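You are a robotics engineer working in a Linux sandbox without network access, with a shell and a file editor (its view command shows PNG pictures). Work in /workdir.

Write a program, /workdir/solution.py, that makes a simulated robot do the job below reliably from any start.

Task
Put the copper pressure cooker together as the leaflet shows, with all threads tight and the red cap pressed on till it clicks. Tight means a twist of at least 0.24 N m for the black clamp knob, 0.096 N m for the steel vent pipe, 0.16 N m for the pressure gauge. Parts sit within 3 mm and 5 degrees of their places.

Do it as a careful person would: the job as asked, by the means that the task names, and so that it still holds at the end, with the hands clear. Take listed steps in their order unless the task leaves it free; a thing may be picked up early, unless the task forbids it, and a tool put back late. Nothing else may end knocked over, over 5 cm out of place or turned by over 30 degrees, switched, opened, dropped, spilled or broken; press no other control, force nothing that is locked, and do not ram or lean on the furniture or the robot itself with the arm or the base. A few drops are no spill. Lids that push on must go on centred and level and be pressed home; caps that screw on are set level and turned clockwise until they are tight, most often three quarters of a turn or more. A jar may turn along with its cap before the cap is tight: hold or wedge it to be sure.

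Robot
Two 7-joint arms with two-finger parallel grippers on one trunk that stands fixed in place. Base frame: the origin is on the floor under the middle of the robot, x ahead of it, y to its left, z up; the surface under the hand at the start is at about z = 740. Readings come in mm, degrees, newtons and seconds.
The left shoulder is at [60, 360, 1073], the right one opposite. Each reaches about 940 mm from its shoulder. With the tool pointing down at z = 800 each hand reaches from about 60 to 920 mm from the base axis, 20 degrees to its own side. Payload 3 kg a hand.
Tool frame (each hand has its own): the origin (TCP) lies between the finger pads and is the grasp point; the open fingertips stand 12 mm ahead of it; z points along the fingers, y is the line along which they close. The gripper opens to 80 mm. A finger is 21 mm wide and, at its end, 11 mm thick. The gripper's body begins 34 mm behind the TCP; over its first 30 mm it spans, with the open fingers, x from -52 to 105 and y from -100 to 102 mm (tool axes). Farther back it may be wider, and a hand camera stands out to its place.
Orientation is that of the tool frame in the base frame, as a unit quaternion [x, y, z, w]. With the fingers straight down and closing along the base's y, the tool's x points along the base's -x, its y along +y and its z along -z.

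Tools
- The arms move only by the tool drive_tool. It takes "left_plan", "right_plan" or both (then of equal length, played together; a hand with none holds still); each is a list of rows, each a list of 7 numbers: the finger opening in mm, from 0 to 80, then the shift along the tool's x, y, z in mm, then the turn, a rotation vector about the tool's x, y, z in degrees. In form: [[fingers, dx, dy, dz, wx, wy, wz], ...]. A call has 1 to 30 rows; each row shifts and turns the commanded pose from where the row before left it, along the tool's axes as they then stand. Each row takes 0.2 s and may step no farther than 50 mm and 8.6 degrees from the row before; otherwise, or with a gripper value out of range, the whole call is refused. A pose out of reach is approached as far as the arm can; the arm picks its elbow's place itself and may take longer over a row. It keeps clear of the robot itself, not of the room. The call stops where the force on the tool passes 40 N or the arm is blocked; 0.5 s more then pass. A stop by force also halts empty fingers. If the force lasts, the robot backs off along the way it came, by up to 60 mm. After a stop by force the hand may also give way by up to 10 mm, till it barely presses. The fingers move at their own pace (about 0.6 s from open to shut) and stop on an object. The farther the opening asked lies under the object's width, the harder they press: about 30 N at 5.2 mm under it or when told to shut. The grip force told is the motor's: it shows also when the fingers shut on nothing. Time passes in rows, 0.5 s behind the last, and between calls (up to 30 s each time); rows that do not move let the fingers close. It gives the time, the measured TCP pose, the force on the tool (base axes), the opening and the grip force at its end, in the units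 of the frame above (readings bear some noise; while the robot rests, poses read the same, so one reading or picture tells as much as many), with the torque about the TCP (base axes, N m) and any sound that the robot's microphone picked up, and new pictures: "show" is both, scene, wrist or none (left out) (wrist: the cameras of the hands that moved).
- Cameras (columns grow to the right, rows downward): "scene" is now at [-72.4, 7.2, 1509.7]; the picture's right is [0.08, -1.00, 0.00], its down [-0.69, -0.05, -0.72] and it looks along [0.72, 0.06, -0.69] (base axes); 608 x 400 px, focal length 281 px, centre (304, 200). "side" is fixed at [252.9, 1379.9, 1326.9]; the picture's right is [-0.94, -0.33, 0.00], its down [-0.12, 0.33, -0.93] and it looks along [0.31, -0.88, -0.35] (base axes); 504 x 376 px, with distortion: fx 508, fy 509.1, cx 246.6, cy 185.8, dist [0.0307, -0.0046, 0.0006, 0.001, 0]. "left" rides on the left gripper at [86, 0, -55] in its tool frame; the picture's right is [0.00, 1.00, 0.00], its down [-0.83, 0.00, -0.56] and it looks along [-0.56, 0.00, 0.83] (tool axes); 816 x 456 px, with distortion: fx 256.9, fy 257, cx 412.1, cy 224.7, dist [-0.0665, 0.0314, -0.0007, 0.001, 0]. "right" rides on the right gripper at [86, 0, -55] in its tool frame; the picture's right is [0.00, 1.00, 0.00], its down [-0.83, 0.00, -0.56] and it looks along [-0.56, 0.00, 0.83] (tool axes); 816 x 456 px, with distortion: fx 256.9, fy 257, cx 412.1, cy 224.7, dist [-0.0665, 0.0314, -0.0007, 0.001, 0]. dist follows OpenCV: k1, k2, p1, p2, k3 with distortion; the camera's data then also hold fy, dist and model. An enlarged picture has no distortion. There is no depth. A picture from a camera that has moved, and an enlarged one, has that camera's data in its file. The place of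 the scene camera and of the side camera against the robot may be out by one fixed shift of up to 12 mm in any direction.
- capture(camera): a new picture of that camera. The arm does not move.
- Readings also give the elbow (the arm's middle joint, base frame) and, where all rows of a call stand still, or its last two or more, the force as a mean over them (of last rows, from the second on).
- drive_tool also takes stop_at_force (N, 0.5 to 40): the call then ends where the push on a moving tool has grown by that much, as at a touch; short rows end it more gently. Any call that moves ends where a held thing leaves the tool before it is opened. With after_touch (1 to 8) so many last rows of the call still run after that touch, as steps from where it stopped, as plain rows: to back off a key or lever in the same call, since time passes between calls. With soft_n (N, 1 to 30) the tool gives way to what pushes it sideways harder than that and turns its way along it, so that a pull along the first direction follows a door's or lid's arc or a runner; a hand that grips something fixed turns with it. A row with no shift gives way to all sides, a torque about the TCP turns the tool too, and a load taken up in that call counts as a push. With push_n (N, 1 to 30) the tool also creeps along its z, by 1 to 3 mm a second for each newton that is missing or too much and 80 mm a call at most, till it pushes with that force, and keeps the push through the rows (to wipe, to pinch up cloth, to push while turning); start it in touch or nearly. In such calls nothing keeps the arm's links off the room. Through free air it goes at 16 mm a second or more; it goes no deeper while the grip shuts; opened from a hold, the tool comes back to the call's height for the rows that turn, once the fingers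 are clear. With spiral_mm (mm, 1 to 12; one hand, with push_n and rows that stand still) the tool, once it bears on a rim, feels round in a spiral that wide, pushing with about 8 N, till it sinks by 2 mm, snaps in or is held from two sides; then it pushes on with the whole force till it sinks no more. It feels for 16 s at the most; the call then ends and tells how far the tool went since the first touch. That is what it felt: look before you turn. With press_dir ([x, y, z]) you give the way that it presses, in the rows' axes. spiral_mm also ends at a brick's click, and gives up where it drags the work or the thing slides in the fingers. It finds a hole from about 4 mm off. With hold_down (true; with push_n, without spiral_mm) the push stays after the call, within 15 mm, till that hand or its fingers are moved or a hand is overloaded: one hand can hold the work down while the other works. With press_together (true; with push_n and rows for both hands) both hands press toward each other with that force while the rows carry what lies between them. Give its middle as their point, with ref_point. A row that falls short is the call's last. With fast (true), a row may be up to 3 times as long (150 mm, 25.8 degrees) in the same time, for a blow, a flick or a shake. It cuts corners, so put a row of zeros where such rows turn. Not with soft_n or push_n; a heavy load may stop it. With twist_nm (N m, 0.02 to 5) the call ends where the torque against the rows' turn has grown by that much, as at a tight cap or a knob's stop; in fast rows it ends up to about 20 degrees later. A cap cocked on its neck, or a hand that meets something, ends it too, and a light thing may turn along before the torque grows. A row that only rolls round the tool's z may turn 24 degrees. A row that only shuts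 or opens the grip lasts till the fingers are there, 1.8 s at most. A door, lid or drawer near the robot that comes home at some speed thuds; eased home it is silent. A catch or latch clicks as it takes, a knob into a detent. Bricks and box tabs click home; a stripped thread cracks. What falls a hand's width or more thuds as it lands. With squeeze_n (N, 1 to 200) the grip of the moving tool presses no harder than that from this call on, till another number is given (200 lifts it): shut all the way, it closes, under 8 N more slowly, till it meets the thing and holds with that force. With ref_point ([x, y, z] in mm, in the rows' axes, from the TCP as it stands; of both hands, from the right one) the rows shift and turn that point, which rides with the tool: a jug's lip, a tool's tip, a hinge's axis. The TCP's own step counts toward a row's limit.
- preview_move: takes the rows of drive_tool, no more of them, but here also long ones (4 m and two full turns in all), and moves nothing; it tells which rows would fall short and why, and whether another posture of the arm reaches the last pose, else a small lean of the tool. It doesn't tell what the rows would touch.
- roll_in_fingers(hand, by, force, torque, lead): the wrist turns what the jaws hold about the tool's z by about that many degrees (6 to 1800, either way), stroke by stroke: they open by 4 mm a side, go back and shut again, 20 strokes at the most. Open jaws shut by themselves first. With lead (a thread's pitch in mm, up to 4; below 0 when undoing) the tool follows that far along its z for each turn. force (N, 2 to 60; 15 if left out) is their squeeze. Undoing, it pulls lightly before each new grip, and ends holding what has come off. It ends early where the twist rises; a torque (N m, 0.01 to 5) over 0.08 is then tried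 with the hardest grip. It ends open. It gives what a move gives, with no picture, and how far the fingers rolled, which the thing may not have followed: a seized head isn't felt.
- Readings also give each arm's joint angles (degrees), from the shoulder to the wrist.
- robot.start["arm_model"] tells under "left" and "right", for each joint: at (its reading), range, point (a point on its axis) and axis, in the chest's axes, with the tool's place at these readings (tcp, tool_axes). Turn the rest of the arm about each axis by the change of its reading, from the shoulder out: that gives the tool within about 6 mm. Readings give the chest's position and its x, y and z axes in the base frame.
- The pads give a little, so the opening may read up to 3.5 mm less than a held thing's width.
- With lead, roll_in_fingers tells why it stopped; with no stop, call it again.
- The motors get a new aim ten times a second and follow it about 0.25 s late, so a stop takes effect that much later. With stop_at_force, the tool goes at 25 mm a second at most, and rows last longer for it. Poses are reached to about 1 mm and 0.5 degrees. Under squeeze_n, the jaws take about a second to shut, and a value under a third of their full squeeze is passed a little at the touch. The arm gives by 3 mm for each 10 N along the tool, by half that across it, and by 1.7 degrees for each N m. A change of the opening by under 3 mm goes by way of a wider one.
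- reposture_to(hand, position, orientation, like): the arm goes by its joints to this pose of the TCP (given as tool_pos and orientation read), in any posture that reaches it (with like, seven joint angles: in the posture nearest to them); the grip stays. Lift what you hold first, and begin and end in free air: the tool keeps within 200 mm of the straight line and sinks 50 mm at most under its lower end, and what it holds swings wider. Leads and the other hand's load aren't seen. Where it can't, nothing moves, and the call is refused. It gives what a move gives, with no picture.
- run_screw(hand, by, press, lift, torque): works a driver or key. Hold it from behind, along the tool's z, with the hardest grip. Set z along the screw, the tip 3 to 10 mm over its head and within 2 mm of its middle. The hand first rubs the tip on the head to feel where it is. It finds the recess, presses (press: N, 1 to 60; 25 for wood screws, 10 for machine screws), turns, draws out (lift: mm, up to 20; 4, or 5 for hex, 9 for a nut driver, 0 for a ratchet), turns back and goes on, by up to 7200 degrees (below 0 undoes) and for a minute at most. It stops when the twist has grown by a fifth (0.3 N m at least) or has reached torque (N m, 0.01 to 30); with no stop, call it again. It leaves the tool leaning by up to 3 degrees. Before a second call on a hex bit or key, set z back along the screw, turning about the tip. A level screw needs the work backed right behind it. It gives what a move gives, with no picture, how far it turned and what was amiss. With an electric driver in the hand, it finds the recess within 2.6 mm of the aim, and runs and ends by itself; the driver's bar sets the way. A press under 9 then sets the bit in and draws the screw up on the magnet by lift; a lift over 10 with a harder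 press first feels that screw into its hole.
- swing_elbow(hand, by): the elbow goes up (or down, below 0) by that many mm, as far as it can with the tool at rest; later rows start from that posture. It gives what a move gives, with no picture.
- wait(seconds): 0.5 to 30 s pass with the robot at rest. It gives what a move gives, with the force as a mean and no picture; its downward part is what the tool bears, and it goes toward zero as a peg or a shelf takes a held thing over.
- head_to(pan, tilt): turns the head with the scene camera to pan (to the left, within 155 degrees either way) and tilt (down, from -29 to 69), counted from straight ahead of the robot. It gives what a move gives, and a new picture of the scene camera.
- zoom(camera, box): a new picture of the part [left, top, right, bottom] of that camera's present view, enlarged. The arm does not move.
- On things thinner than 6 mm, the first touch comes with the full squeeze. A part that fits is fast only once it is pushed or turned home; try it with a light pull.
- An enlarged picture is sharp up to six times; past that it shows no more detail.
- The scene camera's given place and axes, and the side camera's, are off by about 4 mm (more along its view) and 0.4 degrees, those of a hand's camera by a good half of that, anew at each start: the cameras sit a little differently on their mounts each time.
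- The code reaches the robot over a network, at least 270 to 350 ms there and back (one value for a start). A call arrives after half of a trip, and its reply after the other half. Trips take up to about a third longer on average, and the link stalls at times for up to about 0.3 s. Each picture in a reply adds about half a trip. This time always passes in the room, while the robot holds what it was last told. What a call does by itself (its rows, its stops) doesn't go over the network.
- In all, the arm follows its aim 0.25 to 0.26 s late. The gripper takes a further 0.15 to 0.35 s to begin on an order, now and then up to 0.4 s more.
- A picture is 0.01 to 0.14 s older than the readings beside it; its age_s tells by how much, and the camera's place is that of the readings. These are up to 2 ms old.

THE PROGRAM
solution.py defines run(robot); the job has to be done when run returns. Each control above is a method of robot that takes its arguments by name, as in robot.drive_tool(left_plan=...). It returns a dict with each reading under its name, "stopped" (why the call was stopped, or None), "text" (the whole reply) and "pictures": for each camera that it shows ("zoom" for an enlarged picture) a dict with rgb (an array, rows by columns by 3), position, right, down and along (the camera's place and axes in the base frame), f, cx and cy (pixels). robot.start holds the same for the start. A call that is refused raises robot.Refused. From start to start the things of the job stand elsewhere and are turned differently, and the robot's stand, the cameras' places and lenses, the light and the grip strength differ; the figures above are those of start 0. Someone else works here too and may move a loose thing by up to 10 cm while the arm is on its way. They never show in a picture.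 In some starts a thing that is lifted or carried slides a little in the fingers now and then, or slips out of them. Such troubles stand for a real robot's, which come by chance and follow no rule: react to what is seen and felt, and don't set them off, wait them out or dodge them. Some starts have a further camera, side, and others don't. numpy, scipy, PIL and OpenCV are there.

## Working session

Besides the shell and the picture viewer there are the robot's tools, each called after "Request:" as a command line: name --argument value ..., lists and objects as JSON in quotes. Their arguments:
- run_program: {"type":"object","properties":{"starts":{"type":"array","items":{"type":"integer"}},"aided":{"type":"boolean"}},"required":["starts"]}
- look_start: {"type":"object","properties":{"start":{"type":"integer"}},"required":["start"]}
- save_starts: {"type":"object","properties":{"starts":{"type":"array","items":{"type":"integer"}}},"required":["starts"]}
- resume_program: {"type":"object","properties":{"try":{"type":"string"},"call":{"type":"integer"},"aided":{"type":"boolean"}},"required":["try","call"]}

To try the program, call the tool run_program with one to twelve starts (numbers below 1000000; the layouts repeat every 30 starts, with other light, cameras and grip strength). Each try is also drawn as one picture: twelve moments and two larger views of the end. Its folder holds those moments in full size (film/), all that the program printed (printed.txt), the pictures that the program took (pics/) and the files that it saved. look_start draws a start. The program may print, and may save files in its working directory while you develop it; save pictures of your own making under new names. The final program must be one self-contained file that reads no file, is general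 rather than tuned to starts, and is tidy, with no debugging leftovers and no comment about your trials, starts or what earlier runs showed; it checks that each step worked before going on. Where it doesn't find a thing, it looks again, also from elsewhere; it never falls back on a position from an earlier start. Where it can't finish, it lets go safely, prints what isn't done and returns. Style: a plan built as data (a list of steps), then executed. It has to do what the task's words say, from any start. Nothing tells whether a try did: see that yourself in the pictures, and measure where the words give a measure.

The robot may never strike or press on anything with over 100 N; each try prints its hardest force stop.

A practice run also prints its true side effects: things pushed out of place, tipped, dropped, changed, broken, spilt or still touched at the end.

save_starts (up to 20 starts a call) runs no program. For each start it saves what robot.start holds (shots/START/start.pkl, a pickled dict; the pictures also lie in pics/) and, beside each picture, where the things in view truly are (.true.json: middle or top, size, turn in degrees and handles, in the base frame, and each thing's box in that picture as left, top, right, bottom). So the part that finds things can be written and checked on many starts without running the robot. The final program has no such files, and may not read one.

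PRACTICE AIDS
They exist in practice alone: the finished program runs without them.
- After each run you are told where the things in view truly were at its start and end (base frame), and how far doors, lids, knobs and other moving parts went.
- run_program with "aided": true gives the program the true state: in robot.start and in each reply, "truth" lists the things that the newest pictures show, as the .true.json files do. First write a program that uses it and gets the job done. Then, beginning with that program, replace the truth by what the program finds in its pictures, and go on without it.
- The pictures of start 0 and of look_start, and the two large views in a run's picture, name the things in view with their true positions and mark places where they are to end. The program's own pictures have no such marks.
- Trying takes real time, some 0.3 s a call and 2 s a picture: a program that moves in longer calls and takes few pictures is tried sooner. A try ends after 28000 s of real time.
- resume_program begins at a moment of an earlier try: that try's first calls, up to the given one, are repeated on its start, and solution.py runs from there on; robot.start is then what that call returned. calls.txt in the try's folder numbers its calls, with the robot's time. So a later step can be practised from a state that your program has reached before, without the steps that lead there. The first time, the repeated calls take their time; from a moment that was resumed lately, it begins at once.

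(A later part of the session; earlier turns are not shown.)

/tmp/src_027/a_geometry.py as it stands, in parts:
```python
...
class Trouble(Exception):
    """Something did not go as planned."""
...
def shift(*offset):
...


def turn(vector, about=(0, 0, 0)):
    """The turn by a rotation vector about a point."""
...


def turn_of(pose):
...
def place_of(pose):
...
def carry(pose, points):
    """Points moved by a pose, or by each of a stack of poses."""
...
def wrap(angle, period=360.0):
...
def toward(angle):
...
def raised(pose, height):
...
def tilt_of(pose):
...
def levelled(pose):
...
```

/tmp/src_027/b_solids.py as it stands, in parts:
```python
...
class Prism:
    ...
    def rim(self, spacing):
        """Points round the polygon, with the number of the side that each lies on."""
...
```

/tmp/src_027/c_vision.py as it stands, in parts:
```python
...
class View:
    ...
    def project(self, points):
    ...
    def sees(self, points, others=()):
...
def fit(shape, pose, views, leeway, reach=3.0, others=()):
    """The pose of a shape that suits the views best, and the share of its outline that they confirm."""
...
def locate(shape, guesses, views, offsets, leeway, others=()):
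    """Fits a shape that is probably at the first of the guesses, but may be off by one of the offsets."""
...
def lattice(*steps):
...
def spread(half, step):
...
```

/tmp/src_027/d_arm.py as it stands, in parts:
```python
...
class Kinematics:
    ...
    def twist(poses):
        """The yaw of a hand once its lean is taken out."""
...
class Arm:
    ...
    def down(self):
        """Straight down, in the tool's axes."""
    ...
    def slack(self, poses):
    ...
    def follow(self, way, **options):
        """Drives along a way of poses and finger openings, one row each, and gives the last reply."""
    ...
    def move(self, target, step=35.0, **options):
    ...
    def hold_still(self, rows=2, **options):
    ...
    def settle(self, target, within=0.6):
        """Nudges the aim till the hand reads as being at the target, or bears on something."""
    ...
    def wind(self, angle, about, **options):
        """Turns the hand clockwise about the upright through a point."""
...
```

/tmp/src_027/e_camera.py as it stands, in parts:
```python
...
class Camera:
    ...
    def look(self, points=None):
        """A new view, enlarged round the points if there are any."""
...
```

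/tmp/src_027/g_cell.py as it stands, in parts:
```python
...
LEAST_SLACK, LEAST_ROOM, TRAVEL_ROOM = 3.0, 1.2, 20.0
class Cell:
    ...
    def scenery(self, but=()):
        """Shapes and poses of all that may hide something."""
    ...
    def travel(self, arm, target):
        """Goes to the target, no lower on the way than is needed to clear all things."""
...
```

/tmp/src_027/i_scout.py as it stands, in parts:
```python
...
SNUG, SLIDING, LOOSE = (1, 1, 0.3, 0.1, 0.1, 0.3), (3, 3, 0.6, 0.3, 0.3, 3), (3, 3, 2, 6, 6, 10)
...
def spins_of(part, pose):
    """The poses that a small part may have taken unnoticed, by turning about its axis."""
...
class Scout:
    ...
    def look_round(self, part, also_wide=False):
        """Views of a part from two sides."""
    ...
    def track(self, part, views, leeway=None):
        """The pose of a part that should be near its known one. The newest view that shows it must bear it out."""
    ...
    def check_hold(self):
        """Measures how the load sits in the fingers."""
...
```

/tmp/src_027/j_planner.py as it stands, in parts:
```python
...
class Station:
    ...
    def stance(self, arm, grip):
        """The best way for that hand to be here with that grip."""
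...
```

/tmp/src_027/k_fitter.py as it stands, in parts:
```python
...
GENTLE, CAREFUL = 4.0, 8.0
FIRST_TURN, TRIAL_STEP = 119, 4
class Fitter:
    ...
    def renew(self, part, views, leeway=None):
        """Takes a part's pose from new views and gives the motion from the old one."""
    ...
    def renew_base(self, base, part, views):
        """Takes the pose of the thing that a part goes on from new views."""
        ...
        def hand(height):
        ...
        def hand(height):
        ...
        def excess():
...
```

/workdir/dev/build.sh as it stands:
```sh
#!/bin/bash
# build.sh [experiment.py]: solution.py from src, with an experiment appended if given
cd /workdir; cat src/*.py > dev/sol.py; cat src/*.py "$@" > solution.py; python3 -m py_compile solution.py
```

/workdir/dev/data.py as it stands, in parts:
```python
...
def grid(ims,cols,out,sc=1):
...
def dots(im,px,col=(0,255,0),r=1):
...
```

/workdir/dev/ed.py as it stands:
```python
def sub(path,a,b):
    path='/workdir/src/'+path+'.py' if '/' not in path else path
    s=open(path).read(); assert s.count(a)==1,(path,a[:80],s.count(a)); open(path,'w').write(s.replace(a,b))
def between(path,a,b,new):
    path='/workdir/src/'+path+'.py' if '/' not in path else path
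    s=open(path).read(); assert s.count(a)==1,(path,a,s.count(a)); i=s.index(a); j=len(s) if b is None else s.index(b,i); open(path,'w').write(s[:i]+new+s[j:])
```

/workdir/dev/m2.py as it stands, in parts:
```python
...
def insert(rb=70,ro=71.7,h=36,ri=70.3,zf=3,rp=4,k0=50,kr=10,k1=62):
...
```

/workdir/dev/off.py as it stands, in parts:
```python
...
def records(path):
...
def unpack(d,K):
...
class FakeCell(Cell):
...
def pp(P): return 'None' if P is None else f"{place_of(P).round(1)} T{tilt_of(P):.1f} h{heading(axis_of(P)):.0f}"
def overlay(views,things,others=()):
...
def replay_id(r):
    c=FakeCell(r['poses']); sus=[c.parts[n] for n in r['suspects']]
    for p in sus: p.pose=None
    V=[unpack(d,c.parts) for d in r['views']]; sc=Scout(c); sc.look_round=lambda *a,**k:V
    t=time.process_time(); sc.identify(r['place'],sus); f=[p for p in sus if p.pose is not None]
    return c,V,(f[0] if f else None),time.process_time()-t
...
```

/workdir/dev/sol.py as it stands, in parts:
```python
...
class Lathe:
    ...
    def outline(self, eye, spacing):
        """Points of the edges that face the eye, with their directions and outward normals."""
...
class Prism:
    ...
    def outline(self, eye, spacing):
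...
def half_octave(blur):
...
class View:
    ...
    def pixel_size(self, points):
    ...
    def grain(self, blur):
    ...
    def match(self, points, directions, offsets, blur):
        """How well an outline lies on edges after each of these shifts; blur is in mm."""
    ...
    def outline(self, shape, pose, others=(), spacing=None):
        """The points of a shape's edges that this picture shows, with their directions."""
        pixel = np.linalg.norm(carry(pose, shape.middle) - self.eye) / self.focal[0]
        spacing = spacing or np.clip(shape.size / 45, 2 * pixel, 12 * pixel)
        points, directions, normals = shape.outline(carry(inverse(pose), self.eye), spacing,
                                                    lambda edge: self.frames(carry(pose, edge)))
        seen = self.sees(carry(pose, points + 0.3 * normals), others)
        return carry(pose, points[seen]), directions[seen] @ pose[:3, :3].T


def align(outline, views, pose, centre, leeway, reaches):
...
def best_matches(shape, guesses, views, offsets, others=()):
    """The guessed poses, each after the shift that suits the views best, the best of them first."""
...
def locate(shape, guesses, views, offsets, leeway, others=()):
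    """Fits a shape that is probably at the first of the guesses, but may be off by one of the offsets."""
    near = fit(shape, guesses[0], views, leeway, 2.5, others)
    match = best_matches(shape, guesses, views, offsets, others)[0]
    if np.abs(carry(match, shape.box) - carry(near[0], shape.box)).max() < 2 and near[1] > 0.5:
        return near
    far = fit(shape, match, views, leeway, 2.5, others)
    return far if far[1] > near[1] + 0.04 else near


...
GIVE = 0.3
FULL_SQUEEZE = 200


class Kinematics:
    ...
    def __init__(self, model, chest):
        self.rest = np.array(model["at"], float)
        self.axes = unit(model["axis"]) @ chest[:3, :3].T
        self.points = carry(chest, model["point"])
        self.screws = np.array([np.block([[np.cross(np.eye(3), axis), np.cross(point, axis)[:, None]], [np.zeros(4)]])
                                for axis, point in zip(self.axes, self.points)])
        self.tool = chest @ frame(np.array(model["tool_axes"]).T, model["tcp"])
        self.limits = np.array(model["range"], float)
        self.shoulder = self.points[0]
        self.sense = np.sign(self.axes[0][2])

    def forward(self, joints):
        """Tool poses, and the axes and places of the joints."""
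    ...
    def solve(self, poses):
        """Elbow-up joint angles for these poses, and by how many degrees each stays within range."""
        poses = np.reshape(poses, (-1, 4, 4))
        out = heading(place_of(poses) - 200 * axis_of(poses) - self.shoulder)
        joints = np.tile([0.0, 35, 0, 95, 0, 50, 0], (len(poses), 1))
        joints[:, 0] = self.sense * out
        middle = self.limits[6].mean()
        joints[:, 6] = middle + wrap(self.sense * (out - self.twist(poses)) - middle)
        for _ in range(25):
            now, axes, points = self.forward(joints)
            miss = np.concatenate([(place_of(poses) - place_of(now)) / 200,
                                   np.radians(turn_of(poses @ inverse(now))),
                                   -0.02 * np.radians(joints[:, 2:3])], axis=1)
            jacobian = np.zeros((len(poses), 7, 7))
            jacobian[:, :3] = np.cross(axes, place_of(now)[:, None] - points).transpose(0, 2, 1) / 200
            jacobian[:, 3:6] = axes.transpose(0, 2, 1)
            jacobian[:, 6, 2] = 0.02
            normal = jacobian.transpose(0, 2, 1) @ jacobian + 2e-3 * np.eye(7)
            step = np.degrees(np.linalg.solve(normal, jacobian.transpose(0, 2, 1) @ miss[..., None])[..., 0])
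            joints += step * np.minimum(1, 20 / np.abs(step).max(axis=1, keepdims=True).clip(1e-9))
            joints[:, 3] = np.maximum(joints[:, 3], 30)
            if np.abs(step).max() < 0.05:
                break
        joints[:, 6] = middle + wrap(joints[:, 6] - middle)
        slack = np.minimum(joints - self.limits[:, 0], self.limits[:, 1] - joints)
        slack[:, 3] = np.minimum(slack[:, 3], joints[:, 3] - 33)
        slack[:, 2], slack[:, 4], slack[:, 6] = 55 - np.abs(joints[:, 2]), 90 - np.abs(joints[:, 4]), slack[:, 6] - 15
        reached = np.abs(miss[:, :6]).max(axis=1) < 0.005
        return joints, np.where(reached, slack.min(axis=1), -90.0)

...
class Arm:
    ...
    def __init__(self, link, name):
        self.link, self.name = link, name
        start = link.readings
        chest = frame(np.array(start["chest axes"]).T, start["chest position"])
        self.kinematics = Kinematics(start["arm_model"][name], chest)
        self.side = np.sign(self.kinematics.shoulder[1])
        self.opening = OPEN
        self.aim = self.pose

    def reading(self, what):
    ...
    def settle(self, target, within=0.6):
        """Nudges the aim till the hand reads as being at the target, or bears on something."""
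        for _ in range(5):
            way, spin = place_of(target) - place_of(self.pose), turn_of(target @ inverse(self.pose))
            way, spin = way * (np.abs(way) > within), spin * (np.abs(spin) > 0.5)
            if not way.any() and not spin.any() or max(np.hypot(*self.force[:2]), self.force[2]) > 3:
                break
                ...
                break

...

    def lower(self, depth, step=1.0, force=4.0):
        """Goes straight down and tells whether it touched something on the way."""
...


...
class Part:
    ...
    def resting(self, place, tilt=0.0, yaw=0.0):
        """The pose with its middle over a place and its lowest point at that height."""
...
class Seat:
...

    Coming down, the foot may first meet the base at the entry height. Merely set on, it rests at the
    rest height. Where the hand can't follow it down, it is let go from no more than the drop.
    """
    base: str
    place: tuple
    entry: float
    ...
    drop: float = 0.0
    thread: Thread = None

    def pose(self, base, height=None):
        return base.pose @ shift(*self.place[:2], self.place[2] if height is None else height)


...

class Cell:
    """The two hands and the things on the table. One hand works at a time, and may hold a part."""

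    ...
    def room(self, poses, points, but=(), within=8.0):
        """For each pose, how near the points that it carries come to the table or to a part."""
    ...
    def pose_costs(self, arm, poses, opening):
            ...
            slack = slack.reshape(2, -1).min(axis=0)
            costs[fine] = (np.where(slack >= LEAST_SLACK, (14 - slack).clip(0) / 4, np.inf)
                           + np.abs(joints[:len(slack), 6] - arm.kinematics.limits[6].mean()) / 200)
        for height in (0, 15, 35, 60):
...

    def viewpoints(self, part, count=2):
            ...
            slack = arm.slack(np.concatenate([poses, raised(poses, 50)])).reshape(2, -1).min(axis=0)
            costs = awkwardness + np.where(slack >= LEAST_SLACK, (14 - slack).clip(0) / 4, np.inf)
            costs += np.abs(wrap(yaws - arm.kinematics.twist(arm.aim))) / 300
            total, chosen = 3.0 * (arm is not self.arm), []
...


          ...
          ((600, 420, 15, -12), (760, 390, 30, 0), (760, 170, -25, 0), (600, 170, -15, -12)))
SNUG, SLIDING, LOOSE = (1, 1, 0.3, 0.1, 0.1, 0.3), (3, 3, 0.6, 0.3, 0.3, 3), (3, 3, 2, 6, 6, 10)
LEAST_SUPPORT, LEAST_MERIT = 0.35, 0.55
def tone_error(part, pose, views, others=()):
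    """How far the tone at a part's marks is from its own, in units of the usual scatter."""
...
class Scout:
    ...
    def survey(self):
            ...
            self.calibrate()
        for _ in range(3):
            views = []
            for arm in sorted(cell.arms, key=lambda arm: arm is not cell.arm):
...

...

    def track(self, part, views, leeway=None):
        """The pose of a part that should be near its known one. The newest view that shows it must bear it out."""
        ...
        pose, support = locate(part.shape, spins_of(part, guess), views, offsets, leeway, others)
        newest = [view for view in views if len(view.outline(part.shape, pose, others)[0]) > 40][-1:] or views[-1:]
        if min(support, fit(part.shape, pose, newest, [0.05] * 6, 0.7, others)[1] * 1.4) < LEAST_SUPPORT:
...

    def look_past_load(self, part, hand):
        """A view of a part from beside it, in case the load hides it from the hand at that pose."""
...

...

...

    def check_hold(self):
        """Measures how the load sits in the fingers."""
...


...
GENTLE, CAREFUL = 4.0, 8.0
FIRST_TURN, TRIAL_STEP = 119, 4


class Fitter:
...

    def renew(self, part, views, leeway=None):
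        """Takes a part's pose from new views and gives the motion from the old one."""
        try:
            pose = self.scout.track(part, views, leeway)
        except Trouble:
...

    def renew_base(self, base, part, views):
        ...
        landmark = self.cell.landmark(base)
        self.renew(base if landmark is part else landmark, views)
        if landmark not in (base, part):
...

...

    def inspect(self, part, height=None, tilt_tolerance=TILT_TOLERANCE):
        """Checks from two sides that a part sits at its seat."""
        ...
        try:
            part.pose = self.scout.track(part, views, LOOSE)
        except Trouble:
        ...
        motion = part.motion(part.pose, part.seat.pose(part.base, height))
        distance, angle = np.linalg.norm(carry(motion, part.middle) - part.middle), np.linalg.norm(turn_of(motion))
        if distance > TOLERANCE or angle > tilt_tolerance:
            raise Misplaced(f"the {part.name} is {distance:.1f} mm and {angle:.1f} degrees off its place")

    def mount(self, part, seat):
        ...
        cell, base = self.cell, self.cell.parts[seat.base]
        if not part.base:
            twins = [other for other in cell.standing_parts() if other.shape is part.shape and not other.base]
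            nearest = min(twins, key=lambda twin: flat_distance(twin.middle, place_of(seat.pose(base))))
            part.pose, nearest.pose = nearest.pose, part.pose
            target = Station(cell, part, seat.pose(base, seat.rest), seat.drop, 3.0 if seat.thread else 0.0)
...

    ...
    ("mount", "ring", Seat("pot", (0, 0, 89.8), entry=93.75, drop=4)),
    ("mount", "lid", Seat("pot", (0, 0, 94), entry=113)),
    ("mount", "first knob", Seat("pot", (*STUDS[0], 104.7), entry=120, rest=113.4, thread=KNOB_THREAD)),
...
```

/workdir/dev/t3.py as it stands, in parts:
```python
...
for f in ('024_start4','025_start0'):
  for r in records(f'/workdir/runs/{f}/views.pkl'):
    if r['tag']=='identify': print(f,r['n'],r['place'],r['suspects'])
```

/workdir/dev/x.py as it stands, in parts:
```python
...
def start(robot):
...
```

```bash
cd /workdir && for s in 0 1 3 5 7; do awk '/MOUNT insert/,/MOUNT ring/' runs/027_start$s/log.txt | grep -E "track pot|hold|INSP|move" | tail -7 | cut -c1-130; echo; done; grep -B8 -A3 "left the\|leaves\|not in the fingers" runs/027_start2/log.txt | cut -c1-220 | head -40
```

```text
[317s c118 cpu99]   hold insert  d[-0.1  0.2  0.4] r[ 0.  0. -0.] s0.49 w19.0
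[321s c121 cpu100]   track pot [740.1 145.4 739.7] T0.1 y-89.8 d[-0.2 -0.8  0.3] r[-0.   0.1  0.1] s0.78
[321s c122 cpu100]   hold insert  d[-0.  0. -0.] r[ 0.  -0.2  0. ] s0.58 w19.0
[326s c125 cpu101]   track pot [740.  145.5 740. ] T0.2 y-89.7 d[0.  0.1 0.3] r[-0.   0.2  0.1] s0.76
[326s c126 cpu102]   hold insert  d[ 0. -0.  0.] r[-0.   0.1  0. ] s0.58 w19.0
[355s c139 cpu103]   track pot [740.2 145.6 740.1] T0.1 y-89.8 d[0.2 0.2 0. ] r[-0.1  0.  -0. ] s0.64
[355s c139 cpu104]   INSPECTED insert [ 0.2 -1.9  0.2] [ 0.4  0.2 -0. ]

[267s c99 cpu86]   hold insert  d[-0.1 -0.2  0.1] r[ 0.1  0.1 -0.1] s0.71 w19.1
[276s c104 cpu88]   track pot [739.4   3.9 739.8] T0.3 y-90.3 d[-0.3 -0.8  0.1] r[ 0.   0.3 -0.5] s0.69
[276s c105 cpu88]   hold insert  d[0. 0. 0.] r[-0. -0.  0.] s0.66 w19.1
[281s c108 cpu89]   track pot [739.4   3.7 739.8] T0.3 y-90.3 d[ 0.3 -0.   0. ] r[-0.1  0.2 -0.1] s0.69
[281s c109 cpu90]   hold insert  d[ 0. -0.  0.] r[-0.  0.  0.] s0.66 w19.1
[308s c120 cpu92]   track pot [740.    3.8 740.2] T0.1 y-90.3 d[0.6 0.2 0.3] r[-0.   0.1  0. ] s0.74
[308s c120 cpu92]   INSPECTED insert [0.9 1.1 0.3] [-0.   0.1 -0. ]

[434s c163 cpu123]   hold insert  d[ 0.2 -0.1  0.2] r[ 0.  -0.1 -0. ] s0.65 w18.8
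[439s c166 cpu123]   track pot [739.9   4.7 740.1] T0.1 y-90.1 d[-0.2  0.5  0.5] r[ 0.   0.1 -0.3] s0.73
[439s c167 cpu124]   hold insert  d[ 0.1 -0.  -0. ] r[ 0. -0. -0.] s0.65 w18.8
[444s c170 cpu124]   track pot [740.1   4.9 740.1] T0.1 y-90.2 d[0.2 0.  0. ] r[ 0.1  0.1 -0.1] s0.74
[444s c171 cpu125]   hold insert  d[-0. -0.  0.] r[-0. -0.  0.] s0.64 w18.8
[478s c188 cpu127]   track pot [739.8   3.9 740.1] T0.4 y-90.2 d[-0.3 -0.5 -0. ] r[-0.4 -0.   0. ] s0.67
[478s c188 cpu127]   INSPECTED insert [1.1 0.8 0.9] [-0.3  0.2 -0. ]

[249s c94 cpu80]   hold insert  d[-0.3  0.   0.3] r[ 0.1  0.2 -0.1] s0.65 w18.9
[258s c99 cpu81]   track pot [739.5 -66.5 739.6] T0.3 y-90.0 d[-0.1 -0.1 -0.2] r[ 0.   0.3 -0.1] s0.69
[258s c100 cpu81]   hold insert  d[ 0. -0.  0.] r[-0. -0.  0.] s0.68 w18.9
[263s c103 cpu82]   track pot [739.6 -66.6 739.5] T0.3 y-89.9 d[ 0.4 -0.1 -0.1] r[0.  0.3 0.1] s0.70
[263s c104 cpu83]   hold insert  d[0. 0. 0.] r[-0. -0.  0.] s0.67 w18.9
[296s c118 cpu84]   track pot [740.2 -66.  740. ] T0.2 y-89.7 d[0.5 0.3 0.5] r[ 0.2 -0.1  0.2] s0.66
[296s c118 cpu85]   INSPECTED insert [1.  0.7 0.1] [0.2 0.1 0. ]

[245s c98 cpu81]   hold insert  d[0.3 0.1 0.3] r[-0.   0.1  0. ] s0.69 w19.2
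[251s c103 cpu82]   track pot [775.5 -31.2 740.1] T0.1 y-90.0 d[ 0.4 -0.1  0.4] r[ 0.   0.1 -0.1] s0.64
[251s c104 cpu83]   hold insert  d[ 0. -0.  0.] r[-0. -0.  0.] s0.73 w19.2
[256s c107 cpu84]   track pot [775.6 -31.1 740.1] T0.1 y-90.0 d[ 0.1  0.  -0. ] r[ 0.1  0.  -0. ] s0.65
[256s c108 cpu84]   hold insert  d[0. 0. 0.] r[-0.  0.  0.] s0.72 w19.2
[288s c124 cpu86]   track pot [775.1 -31.2 740.2] T0.3 y-89.7 d[-0.2 -0.   0.1] r[-0.   0.3  0.3] s0.74
[288s c124 cpu87]   INSPECTED insert [1.7 0.8 0.5] [ 0.1  0.6 -0. ]

[1326s c602 cpu211]   INSPECTED first knob [0.3 0.5 0.5] [ 0.  -0.9  0. ]
[1326s c602 cpu211] MOUNT vent pipe
[1326s c602 cpu212]   move vent pipe l0/0s105(2) w19.8 at [747.7  15.9 857.2]
[1333s c603 cpu212]    ! swing_elbow ['left hand out of reach, approached as far as the arm can: row 1']
[1336s c605 cpu212]   track vent pipe [683.  164.  739.9] T0.0 y0.0 d[-0.4 -0.  -0.2] r[-0.  0.  0.] s0.47
[1340s c607 cpu213]   track vent pipe [683.2 163.7 739.3] T0.1 y0.0 d[ 0.2 -0.3 -0.7] r[-0.   0.1 -0. ] s0.56
[1351s c613 cpu213]   lower 12.0 touch=False F[-0.4 -0.4  1. ] [683.8 163.7 753.5]
[1355s c616 cpu213]   hold vent pipe  d[-0.3  0.5 -0.6] r[-0.  -0.5 -0. ] s0.81 w18.9
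[1359s c617 cpu214]    ! drive_tool ['stopped in row 9 (left hand): the held thing left the tool; the commanded pose is now the measured one']
[1359s c617 cpu214]   TROUBLE the left hand was stopped on its way
[1359s c617 cpu214] RECOVER 
[1364s c620 cpu214]    ! swing_elbow ['left hand out of reach, approached as far as the arm can: row 1']
```

```bash
cd /workdir/dev && cat > /tmp/e.py <<'E'
from ed import *
# reach in mm, with a reserve
sub('d_arm','''        self.sense = np.sign(self.axes[0][2])
''','''        self.sense = np.sign(self.axes[0][2])
        self.reserve = 3.0
''')
sub('d_arm','''"""Elbow-up joint angles for these poses, and by how many degrees each stays within range."""''',
 '''"""Elbow-up joint angles for these poses, and the slack of each: degrees to a joint's limit or mm to full stretch."""''')
sub('d_arm','''        slack[:, 3] = np.minimum(slack[:, 3], joints[:, 3] - 33)
''','''        slack[:, 3] = np.minimum(slack[:, 3], ARM_LENGTH * (1 - np.cos(np.radians(joints[:, 3] - STRAIGHT_ELBOW) / 2)) - self.reserve)
''')
sub('d_arm','''FULL_SQUEEZE = 200
''','''FULL_SQUEEZE = 200
ARM_LENGTH, STRAIGHT_ELBOW = 719.0, 27.0
''')
sub('d_arm','''                self.aim = self.pose
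                raise Trouble(f"the {self.name} hand fell short of its aim")''','''                self.aim, self.kinematics.reserve = self.pose, min(self.kinematics.reserve + 3, 12)
                raise Trouble(f"the {self.name} hand fell short of its aim")''')
sub('d_arm','spin * (np.abs(spin) > 0.5)','spin * (np.abs(spin) > 0.7 * within)')
sub('d_arm','''    def lower(self, depth''','''    def stir(self, radius, twist, about):
        """Bears down lightly while circling and twisting to and fro about a point, to find the way past a rim."""
        way = [shift(radius * toward(angle)) @ turn(Z * twist * np.sin(np.radians(2.5 * angle)), about) @ self.aim
               for angle in np.arange(0.0, 720, 40)]
        self.follow(way + [self.aim], push_n=3, press_dir=self.down)

    def lower(self, depth''')
sub('g_cell','''            costs[fine] = (np.where(slack >= LEAST_SLACK, (14 - slack).clip(0) / 4, np.inf)
                           + np.abs(joints[:len(slack), 6] - arm.kinematics.limits[6].mean()) / 200)''',
'''            costs[fine] = strain(slack) + np.abs(joints[:len(slack), 6] - arm.kinematics.limits[6].mean()) / 200''')
sub('g_cell','''            costs = awkwardness + np.where(slack >= LEAST_SLACK, (14 - slack).clip(0) / 4, np.inf)
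            costs += np.abs(wrap(yaws - arm.kinematics.twist(arm.aim))) / 300''','''            costs = awkwardness + strain(slack) + np.abs(wrap(yaws - arm.kinematics.twist(arm.aim))) / 300''')
sub('g_cell','''class Cell:''','''def strain(slack):
    """The cost of working so near the arm's limits."""
    return np.where(slack >= LEAST_SLACK, (16 - slack).clip(0) / 2.5, np.inf)


class Cell:''')
# outline thinning
sub('c_vision','''        seen = self.sees(carry(pose, points + 0.3 * normals), others)
        return carry(pose, points[seen]), directions[seen] @ pose[:3, :3].T''','''        seen = self.sees(carry(pose, points + 0.3 * normals), others)
        points, directions = carry(pose, points[seen]), directions[seen] @ pose[:3, :3].T
        _, distinct = np.unique(np.floor(self.project(points) * pixel / (0.6 * spacing)) @ [1, 4096], return_index=True)
        return points[distinct], directions[distinct]''')
sub('c_vision','far[1] > near[1] + 0.04','far[1] > near[1] + 0.06')
# blind seats
sub('f_parts','''Where the hand can't follow it down, it is let go from no more than the drop.
''','''Where the hand can't follow it down, it is let go from no more than the drop.
    At a blind seat, the part hides its base from the camera on the way down.
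''')
sub('f_parts','''    thread: Thread = None
''','''    thread: Thread = None
    blind: bool = False
''')
sub('l_plan','entry=113)','entry=113, blind=True)')
between('i_scout','    def look_past_load','    def check_hold','')
between('i_scout','    def track(','        newest =','''    def track(self, part, views, may_tilt=True):
        """The pose of a part that should be near its known one. The newest view that shows it must bear it out."""
        others = self.cell.scenery([part])
        guess = levelled(part.pose) if tilt_of(part.pose) < 2 and not part.base else part.pose
        pose, support = guess, -1.0
        for leeway, rise in [(SLIDING, 0)] * (tilt_of(guess) < 2 or not may_tilt) + [(LOOSE, 4)] * may_tilt:
            found = locate(part.shape, spins_of(part, guess), views, lattice(spread(8, 2), spread(8, 2), spread(rise, 2)), leeway, others)
            pose, support = found if found[1] > support + 0.05 else (pose, support)
''')
sub('i_scout','[(SLIDING, 0)] * (tilt_of(guess) < 2 or not may_tilt)','[(SLIDING, 0)] * bool(tilt_of(guess) < 2 or not may_tilt)')
sub('i_scout','(1, 1, 0.3, 0.1, 0.1, 0.3)','(1, 1, 0.3, 0.1, 0.1, 0.5)')
sub('k_fitter','''    def renew(self, part, views, leeway=None):''','''    def renew(self, part, views, may_tilt=True):''')
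sub('k_fitter','self.scout.track(part, views, leeway)','self.scout.track(part, views, may_tilt)')
sub('k_fitter','self.renew(base if landmark is part else landmark, views)','self.renew(base if landmark is part else landmark, views, may_tilt=False)')
sub('k_fitter','self.scout.track(part, views, LOOSE)','self.scout.track(part, views)')
between('k_fitter','''        for _ in range(3):
            views = self.scout.look_past_load''','    def inspect','''        def sink():
            touched = arm.lower(excess() + 6 * (not stance.drop), np.clip(excess() / 25, 1, 2), GENTLE)
            if touched and seat.rest and not seat.thread:
                arm.hold_still(10, push_n=10, press_dir=arm.down)
            return touched

        for _ in range(2):
            cell.travel(arm, hand(seat.entry + 50))
            views = []
            for height in (18, 4):
                if not seat.blind:
                    margin = (-part.radius - 12, part.radius + 12)
                    views += [self.scout.look(carry(seat.pose(base, seat.entry), lattice(margin, margin, (-15, 3)))), self.scout.look()]
                    self.renew_base(base, part, views)
                self.scout.check_hold()
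                if arm.move(hand(seat.entry + height), 5, stop_at_force=CAREFUL)["stopped"]:
                    raise Trouble(f"the {part.name} met something over its place")
            arm.settle(hand(seat.entry + 4), 0.4)
            if not sink():
                if not stance.drop:
                    raise Trouble(f"the {part.name} finds nothing to rest on")
                self.scout.check_hold()
                return arm.settle(hand(rest), 0.4)
            if seat.thread:
                arm.wind(min(stance.stroke, FIRST_TURN), place_of(arm.pose @ cell.hold), push_n=5, press_dir=arm.down)
            for radius in STIRS:
                if excess() >= play:
                    arm.stir(radius, 0.7, place_of(arm.pose @ cell.hold))
                    sink()
            if excess() < play or arm.move(raised(arm.aim, seat.entry + 45 - rest - excess()), 3, stop_at_force=CAREFUL)["stopped"]:
                return
        raise Trouble(f"the {part.name} does not go down onto its seat")

''')
sub('k_fitter','''FIRST_TURN, TRIAL_STEP = 119, 4
''','''FIRST_TURN, TRIAL_STEP = 119, 4
STIRS = (1.0, 1.8, 2.6, 1.5)
''')
sub('k_fitter','''        distance, angle = np.linalg.norm(carry(motion, part.middle) - part.middle), np.linalg.norm(turn_of(motion))
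''','''        miss = carry(motion, part.middle) - part.middle
        on_a_post = bool(part.lying)
        distance, angle = np.linalg.norm(miss * [0.6, 0.6, 1] if on_a_post else miss), np.linalg.norm(turn_of(motion))
''')
sub('k_fitter','''        if not part.base:
            twins =''','''        if not part.base:
            if seat.blind:
                self.renew_base(base, part, self.scout.look_round(base, also_wide=True))
            twins =''')
E
cp /tmp/e.py ./_e.py && python3 _e.py && rm _e.py && cd .. && dev/build.sh && cat dev/data.py | head -30; python3 - <<'E'
import json
T=json.load(open('/workdir/shots/3/pics/000_scene.true.json'))
print(T.keys()); 
for t in T['things']: print(t)
E
```

```text
import sys,pickle; sys.path.insert(0,'/workdir/dev')
from sol import *
np.set_printoptions(precision=2, suppress=True, linewidth=200)
NOM=frame(Rotation.from_euler('xyz',[-34.2,0,90],degrees=True).as_matrix(),[85.6,0,-54.4])
MOUNTS=pickle.load(open('/workdir/dev/mounts.pkl','rb'))
def told(pic):
    return frame(Rotation.from_matrix(np.array([pic['right'],pic['down'],pic['along']]).T).as_matrix(),pic['position'])@inverse(NOM)
def tools(E):
    d=np.median([np.r_[turn_of(e['pose']@inverse(told(e['pic']))),place_of(e['pose'])-place_of(told(e['pic']))] for e in E],0)
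    for e in E:
        t=told(e['pic']); e['tool']=shift(d[3:])@turn(d[:3],place_of(t))@t
    return d
def load6(s):
    D=pickle.load(open(f'/workdir/runs/006_start{s}/log.pkl','rb'))
    for h in ('left','right'): tools([e for e in D['log'] if e['hand']==h])
    return D
def grid(ims,cols,out,sc=1):
    ims=[cv2.resize(i,None,fx=sc,fy=sc,interpolation=cv2.INTER_AREA if sc<1 else cv2.INTER_CUBIC) if sc!=1 else i for i in ims]
    H=max(i.shape[0] for i in ims); W=max(i.shape[1] for i in ims); rows=-(-len(ims)//cols)
    g=np.zeros((rows*H,cols*W,3),np.uint8)
    for k,im in enumerate(ims): g[(k//cols)*H:(k//cols)*H+im.shape[0],(k%cols)*W:(k%cols)*W+im.shape[1]]=im
    cv2.imwrite(out,g[...,::-1])
def dots(im,px,col=(0,255,0),r=1):
    for p in px:
        if np.abs(p).max()<5000: cv2.circle(im,tuple(np.round(p*16).astype(int)),int(r*16),col,-1,cv2.LINE_AA,4)
    return im
def load7(path='/workdir/runs/007_start0/log.pkl'):
    D=pickle.load(open(path,'rb')); out=[]
    for e in D['log']:
        v=View(dict(rgb=e['rgb'],f=e['focal'][0],fy=e['focal'][1],cx=e['c'][0]+.5,cy=e['c'][1]+.5),e['camera'],e['tool'],[(Shape(*finger_blocks(e['width']),block((-35,35),(-102,102),(-100,-34))),e['tool'])])
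dict_keys(['time_s', 'things'])
{'name': 'copper cooker pot', 'centre': [740.0, 4.0, 800.0], 'size': [252.0, 181.0, 120.0], 'yaw': -90.0, 'tilt': 0, 'foot_top_z': [740.0, 860.0], 'box': [298, 152, 372, 201]}
{'name': 'cross trivet', 'centre': [861.0, 225.0, 748.0], 'size': [134.0, 134.0, 16.0], 'yaw': -41.0, 'tilt': 0, 'foot_top_z': [740.0, 756.0], 'box': [265, 152, 292, 170]}
{'name': 'steel steamer insert', 'centre': [885.0, -166.0, 771.0], 'size': [144.0, 144.0, 62.0], 'yaw': -90.0, 'tilt': 0, 'foot_top_z': [740.0, 802.0], 'box': [360, 147, 399, 177]}
{'name': 'blue sealing ring', 'centre': [652.0, 312.0, 745.0], 'size': [171.0, 171.0, 11.0], 'yaw': -83.0, 'tilt': 0, 'foot_top_z': [740.0, 751.0], 'box': [220, 179, 269, 215]}
{'name': 'steel cooker lid', 'centre': [703.0, -303.0, 764.0], 'size': [250.0, 180.0, 49.0], 'yaw': -14.0, 'tilt': 0, 'foot_top_z': [740.0, 789.0], 'handles': [[703.0, -303.0, 781.0]], 'box': [395, 177, 449, 227]}
{'name': 'brass valve weight', 'centre': [647.0, 317.0, 753.0], 'size': [27.0, 27.0, 26.0], 'yaw': 102.0, 'tilt': 0, 'foot_top_z': [740.0, 766.0], 'box': [238, 192, 247, 201]}
{'name': 'black clamp knob', 'centre': [583.0, 117.0, 757.0], 'size': [36.0, 36.0, 19.0], 'yaw': -90.0, 'tilt': 0, 'foot_top_z': [748.0, 767.0], 'box': [291, 208, 302, 218]}
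{'name': 'black clamp knob', 'centre': [556.0, 205.0, 749.0], 'size': [36.0, 36.0, 19.0], 'yaw': 17.0, 'tilt': 0, 'foot_top_z': [740.0, 759.0], 'box': [263, 213, 275, 223]}
{'name': 'steel vent pipe', 'centre': [801.0, 315.0, 756.0], 'size': [20.0, 20.0, 32.0], 'yaw': -58.0, 'tilt': 0, 'foot_top_z': [740.0, 772.0], 'box': [251, 164, 257, 172]}
{'name': 'red safety cap', 'centre': [593.0, -71.0, 756.0], 'size': [21.0, 21.0, 16.0], 'yaw': -90.0, 'tilt': 0, 'foot_top_z': [748.0, 764.0], 'box': [351, 213, 357, 220]}
{'name': 'pressure gauge', 'centre': [593.0, -121.0, 771.0], 'size': [38.0, 38.0, 46.0], 'yaw': -90.0, 'tilt': 0, 'foot_top_z': [748.0, 794.0], 'box': [365, 206, 377, 222]}
```

```bash
cd /workdir && grep -n "hold second" runs/027_start5/log.txt | cut -c1-140; cat > dev/rid.py <<'E'
# replay all identify records of a run set against the truth of the layout
import sys; sys.path.insert(0,'/workdir/dev')
from off import *
import json,re
for f in sys.argv[1:]:
    n=int(re.search(r'start(\d+)',f)[1]); T=json.load(open(f'/workdir/shots/{n%30}/pics/000_scene.true.json'))['things']; out=[]
    for r in records(f+'/views.pkl'):
        if r['tag']!='identify' or r['n']>75: continue
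        c,V,p,t=replay_id(r)
        if p is None: out.append('-'); continue
        m=carry(p.pose,p.shape.middle*Z); t0=min(T,key=lambda t:np.linalg.norm(np.array(t['centre'])-m))
        s=fit(p.shape,p.pose,V,[.05]*6,.7,c.scenery([p]))[1]
        out.append(f"{p.name.split()[-1]}{'' if p.name.split()[-1] in t0['name'] else '!!'}:{np.linalg.norm(m-t0['centre']):.1f},T{tilt_of(p.pose):.0f}/{t0['tilt']:.0f},s{s:.2f}")
    print(n,' '.join(out),flush=True)
E
python3 dev/rid.py runs/027_start{1,2,4,5} > /tmp/a.txt & python3 dev/rid.py runs/027_start{6,7,17,0} > /tmp/b.txt; wait; cat /tmp/a.txt /tmp/b.txt
```

```text
118:[698s c308 cpu129]   hold second knob  d[1.9 0.1 1.1] r[-21.2   8.4 -41.9] s0.61 w34.1
120:[704s c312 cpu132]   hold second knob  d[ 0.2 -0.  -0.1] r[-0.4  0.3 -1.2] s0.68 w34.1
122:[710s c316 cpu134]   hold second knob  d[ 0.1 -0.1 -0. ] r[-0.4 -0.  -0.1] s0.67 w34.1
126:[732s c326 cpu136]   hold second knob  d[ 0.2  0.1 -0. ] r[-0.4  0.1 -0.9] s0.67 w34.1
128:[737s c330 cpu138]   hold second knob  d[ 0.6 -0.1 -0.4] r[-0.5  0.5 -0.6] s0.64 w34.1
132:[755s c338 cpu140]   hold second knob  d[-0.1  0.1  0.1] r[-0.5 -0.2 -0.9] s0.72 w34.1
134:[761s c342 cpu142]   hold second knob  d[ 0.  -0.1 -0. ] r[-0.5  0.  -1. ] s0.59 w34.1
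151:[891s c390 cpu163]   hold second knob  d[ 0.6 -0.6 -1. ] r[ 0.1 -0.1 -0.6] s0.63 w35.0
153:[898s c394 cpu165]   hold second knob  d[ 0.8 -0.1 -0.4] r[-0.   0.2 -0.1] s0.66 w35.0
155:[904s c398 cpu167]   hold second knob  d[ 0.2  0.  -0.2] r[ 0.2 -0.2 -0. ] s0.64 w35.0
1 knob:0.4,T9/8,s0.82 weight:0.6,T0/0,s0.84 cap:0.8,T0/0,s0.83 knob:0.9,T0/0,s0.82 gauge:0.6,T0/0,s0.67 pipe:0.8,T0/0,s0.45
2 knob:0.9,T0/0,s0.77 knob:1.3,T0/0,s0.66 weight:0.8,T26/26,s0.89 cap:0.3,T0/0,s0.85 gauge:0.6,T0/0,s0.75 pipe:0.4,T0/0,s0.56
4 knob:1.4,T0/0,s0.75 - knob:1.6,T0/0,s0.84 cap:0.9,T28/28,s0.85 pipe:1.4,T0/0,s0.43 gauge:1.0,T0/0,s0.70 - - - -
5 weight:1.0,T0/0,s0.86 knob:1.5,T0/0,s0.76 knob:1.2,T0/0,s0.77 cap:0.9,T0/0,s0.82 gauge:1.0,T0/0,s0.73 pipe:0.9,T0/0,s0.50
6 knob:0.5,T8/8,s0.83 weight:0.7,T0/0,s0.85 cap:0.5,T0/0,s0.83 knob:0.7,T0/0,s0.84 gauge:0.7,T0/0,s0.73 pipe:0.6,T0/0,s0.55
7 weight:0.3,T0/0,s0.85 knob:0.5,T0/0,s0.89 knob:0.7,T0/0,s0.81 cap:0.5,T0/0,s0.84 gauge:0.3,T0/0,s0.73 pipe:0.4,T0/0,s0.57
17 weight:1.1,T0/0,s0.80 knob:0.4,T0/0,s0.82 knob:0.6,T0/0,s0.67 cap:0.6,T4/0,s0.72 gauge:0.8,T180/180,s0.72 pipe:0.9,T0/0,s0.42
0 knob:0.9,T0/0,s0.72 weight:0.4,T0/0,s0.85 knob:0.6,T0/0,s0.73 cap:0.6,T0/0,s0.81 pipe:0.4,T0/0,s0.56 gauge:0.5,T0/0,s0.63
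```

```bash
cd /workdir && grep -n "  id " runs/027_start4/log.txt | cut -c1-160; python3 - <<'E'
import json
for t in json.load(open('/workdir/shots/4/pics/000_scene.true.json'))['things']: print(t['name'],t['centre'],t['tilt'],t['yaw'],t['foot_top_z'])
E
ls runs/027_start4/d00*
```

```text
10:[74s c31 cpu34]   id [830. 365. 740.] first knob [818.7 361.6 740.9] T0.0 y139.8 mid [818.7 361.6 750.2] s0.76 tone 0.4
11:[91s c35 cpu41]   id [585.  197.5 740. ] nothing
12:[104s c39 cpu48]   id [682.5 302.5 740. ] second knob [677.9 301.8 741.3] T0.0 y53.9 mid [677.9 301.8 750.5] s0.84 tone 0.4
13:[119s c43 cpu55]   id [595. 130. 740.] cap [596.  129.6 745.3] T27.8 y-179.9 mid [592.3 129.5 752.4] s0.85 tone 0.7
15:[139s c49 cpu61]   id [695. 370. 740.] vent pipe [692.6 369.1 740.9] T0.0 y0.0 mid [692.6 369.1 756.8] s0.36 tone 0.2
17:[162s c55 cpu67]   id [632.5 -80.  747.6] gauge [628.6 -85.5 748.9] T0.0 y0.0 mid [628.6 -85.5 771.8] s0.70 tone 0.2
19:[182s c61 cpu70]   id [595.  177.5 740. ] nothing
21:[194s c66 cpu75]   id [605.  207.5 740. ] nothing
22:[205s c70 cpu77]   id [585. 220. 740.] nothing
23:[215s c74 cpu80]   id [595.  152.5 740. ] nothing
24:[231s c79 cpu82]   id [ 747.5 -185.   740. ] nothing
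25:[240s c83 cpu83]   id [ 640. -230.  740.] nothing
26:[254s c88 cpu85]   id [695.  282.5 740. ] nothing
28:[267s c93 cpu86]   id [595.  107.5 740. ] nothing
29:[277s c97 cpu88]   id [ 707.5 -185.   740. ] nothing
31:[288s c102 cpu91]   id [647.5 185.  747.6] nothing
32:[300s c106 cpu92]   id [ 617.5 -227.5  740. ] nothing
33:[310s c110 cpu96]   id [572.5 177.5 740. ] nothing
34:[322s c114 cpu97]   id [ 685.  -192.5  740. ] nothing
35:[332s c118 cpu99]   id [702.5 312.5 740. ] nothing
45:[382s c141 cpu112]   id [587.5 197.5 740. ] nothing
47:[393s c146 cpu115]   id [597.5 177.5 740. ] nothing
49:[406s c151 cpu117]   id [595. 110. 740.] nothing
50:[414s c155 cpu120]   id [572.5 180.  740. ] weight [591.1 188.8 753.7] T89.3 y-53.9 mid [583.5 199.1 753.9] s0.75 tone 0.4
copper cooker pot [776.0, 40.0, 800.0] 0 -90.0 [740.0, 860.0]
cross trivet [871.0, 245.0, 748.0] 0 -45.0 [740.0, 756.0]
steel steamer insert [921.0, -130.0, 771.0] 0 -90.0 [740.0, 802.0]
blue sealing ring [698.0, 344.0, 745.0] 0 -73.0 [740.0, 751.0]
steel cooker lid [726.0, -270.0, 764.0] 0 -17.0 [740.0, 789.0]
brass valve weight [583.0, 199.0, 753.0] 90 -143.0 [735.0, 771.0]
black clamp knob [678.0, 302.0, 749.0] 0 -6.0 [740.0, 759.0]
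black clamp knob [818.0, 362.0, 749.0] 0 80.0 [740.0, 759.0]
steel vent pipe [692.0, 369.0, 756.0] 0 -18.0 [740.0, 772.0]
red safety cap [593.0, 130.0, 752.0] 28 -32.0 [738.0, 765.0]
pressure gauge [629.0, -85.0, 771.0] 0 -90.0 [748.0, 794.0]
runs/027_start4/d0031_id_first_knob.jpg
runs/027_start4/d0039_id_second_knob.jpg
runs/027_start4/d0043_id_cap.jpg
runs/027_start4/d0049_id_vent_pipe.jpg
runs/027_start4/d0055_id_gauge.jpg
```

```bash
cd /workdir && cat > /tmp/w.py <<'E'
import sys; sys.path.insert(0,'/workdir/dev')
from off import *
import sol
R=[r for r in records('runs/027_start4/views.pkl') if r['tag']=='identify']
good=[r for r in R if r['n']==155][0]['poses']['weight']
ims=[]
for r in R:
    if r['n'] in (35,141):
        c=FakeCell(r['poses']); V=[unpack(d,c.parts) for d in r['views']]; w=c.parts['weight']; o=c.scenery()
        P,s=fit(w.shape,good,V,LOOSE,3,o); print(r['n'],pp(P),s,tone_error(w,P,V,o),c.room(P,w.points))
        ims+=overlay(V,[(w.shape,P)],o)
        place=r['place']; offsets=lattice(spread(14,2),spread(14,2),[0,7.6])
        rests = [(0, 0), (180, 0), *itertools.product([25], range(0, 360, 45)), *itertools.product(w.lying, range(0, 360, 24))]
        for g in best_matches(w.shape,[w.resting(place,*x) for x in rests],V,offsets,o)[:4]:
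            Q,s=locate(w.shape,[g],V,lattice(*[spread(2,1)]*3),LOOSE,o)
            print('  ',pp(g),'tone %.1f'%tone_error(w,g,V,o),'->',pp(Q),s)
grid(ims,2,'v/a.jpg',.8)
E
python3 /tmp/w.py
```

```text
35 [590.6 188.5 754.1] T89.8 h127 0.8186712861061096 0.22184632655885192 [0.93]
   [583.  197.5 765.4] T180.0 h0 tone 0.1 -> [583.6 198.4 765.5] T176.7 h-92 0.3157503604888916
   [575.3 192.3 753.2] T90.0 h24 tone 0.2 -> [575.3 192.7 753.7] T92.3 h22 0.2820982336997986
   [579.6 197.5 745.6] T25.0 h0 tone 0.1 -> [579.3 197.4 745. ] T26.2 h6 0.30924439430236816
   [581.2 193.7 745.6] T25.0 h45 tone 0.1 -> [580.9 193.6 744.2] T24.8 h43 0.34822073578834534
141 [590.9 188.1 753.3] T90.6 h126 0.7099825143814087 0.21546151162517088 [-0.03]
   [576.9 190.  753.2] T90.0 h48 tone 0.1 -> [576.7 189.1 753. ] T89.8 h50 0.2681901454925537
   [575.8 192.3 753.2] T90.0 h24 tone 0.1 -> [576.7 192.1 750.6] T86.9 h24 0.28264591097831726
   [581.5 195.5 765.4] T180.0 h0 tone 0.2 -> [581.7 195.7 764.8] T175.9 h16 0.27153849601745605
   [583.5 200.9 745.6] T25.0 h-90 tone 0.1 -> [584.8 201.9 745. ] T29.1 h-97 0.30591803789138794
```

View /workdir/v/a.jpg

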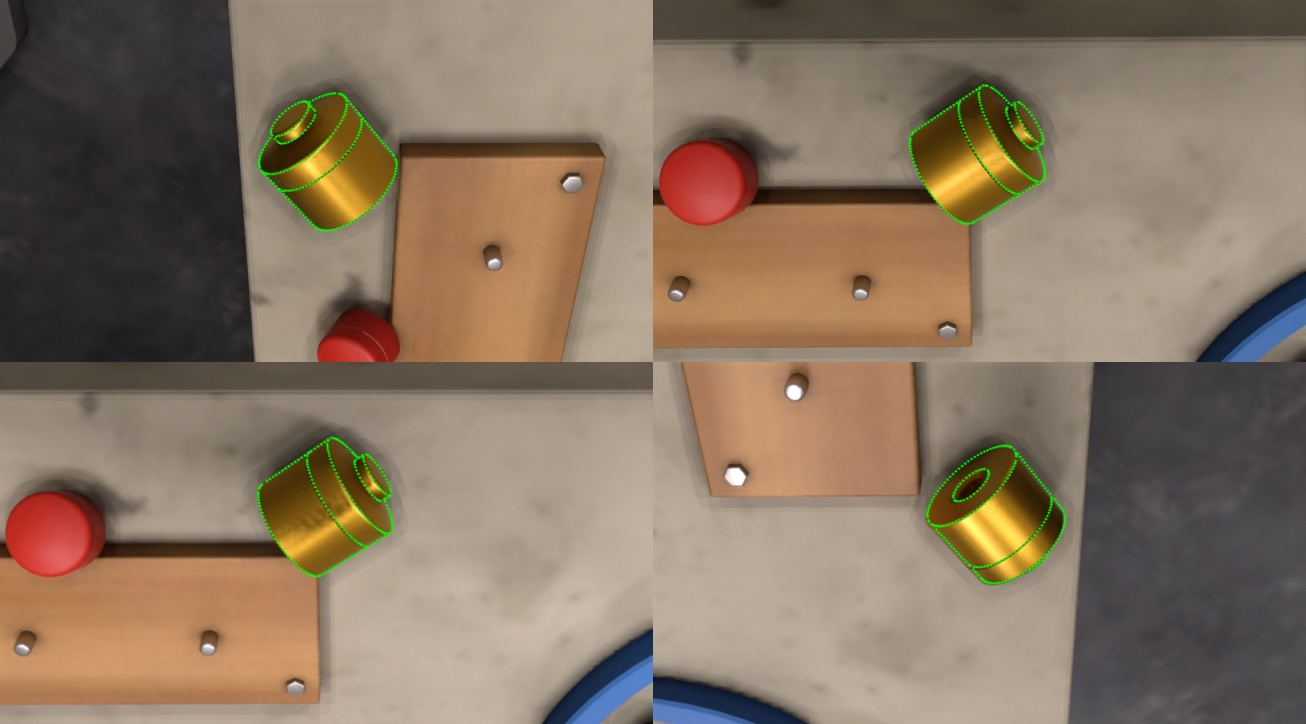

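```bash
cd /workdir && cat > /tmp/w.py <<'E'
import sys; sys.path.insert(0,'/workdir/dev')
from off import *
import sol
R=[r for r in records('runs/027_start4/views.pkl') if r['tag']=='identify']
good=[r for r in R if r['n']==155][0]['poses']['weight']
ims=[]
for r in R:
    if r['n'] in (35,141):
        c=FakeCell(r['poses']); V=[unpack(d,c.parts) for d in r['views']]; w=c.parts['weight']; o=c.scenery()
        P,s=fit(w.shape,good,V,LOOSE,3,o)
        place=r['place']; offsets=lattice(spread(14,2),spread(14,2),[0,7.6])
        for blur in (0.7,1,1.4,2):
            def sc(g,offsets=offsets): return sum(v.match(*v.outline(w.shape,g,o,spacing=w.shape.size/30),offsets,blur) for v in V).max()
            print(blur,'true %.2f'%sc(P,np.zeros((1,3))),np.array([sc(w.resting(place,90,y)) for y in range(0,360,24)]),'%.2f %.2f'%(sc(w.resting(place,0,0)),sc(w.resting(place,180,0))))
        for v in V:
            b=half_octave(1.4/np.median(v.pixel_size(place_of(P)[None]))); g=v.grain(b)
            hsv=np.dstack([(np.degrees(np.arctan2(g[...,1],g[...,0]))%360/2),np.full(g.shape[:2],255),np.linalg.norm(g,axis=-1)*255]).astype(np.uint8)
            ims.append(dots(cv2.cvtColor(hsv,cv2.COLOR_HSV2RGB),v.project(v.outline(w.shape,P,o)[0]),(255,255,255)))
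            print(b)
grid(ims,2,'v/a.jpg',.7)
E
python3 /tmp/w.py
```

```text
0.7 true 1.29 [0.39 0.76 0.68 0.34 0.34 1.01 0.52 0.34 0.54 0.74 0.58 0.35 0.41 0.83 0.36] 0.71 0.80
1 true 1.13 [0.48 0.86 0.77 0.38 0.36 0.94 0.55 0.39 0.61 0.83 0.65 0.4  0.47 0.81 0.43] 0.79 0.87
1.4 true 0.95 [0.55 0.92 0.84 0.44 0.39 0.84 0.56 0.42 0.67 0.88 0.71 0.45 0.53 0.78 0.49] 0.87 0.96
2 true 0.80 [0.6  0.95 0.88 0.52 0.42 0.74 0.54 0.46 0.71 0.91 0.76 0.5  0.57 0.74 0.52] 0.96 1.06
8.0
8.0
0.7 true 1.35 [0.51 0.82 0.87 0.49 0.42 0.91 0.54 0.31 0.6  0.76 0.57 0.3  0.41 0.77 0.41] 0.77 0.83
1 true 1.22 [0.58 0.93 0.98 0.55 0.45 0.9  0.57 0.36 0.66 0.85 0.62 0.31 0.47 0.79 0.45] 0.86 0.91
1.4 true 1.08 [0.61 1.01 1.04 0.59 0.48 0.91 0.58 0.41 0.71 0.9  0.65 0.31 0.49 0.78 0.5 ] 0.94 1.00
2 true 0.95 [0.61 1.05 1.06 0.61 0.52 0.88 0.59 0.45 0.75 0.92 0.64 0.32 0.51 0.77 0.53] 1.01 1.07
8.0
8.0
```

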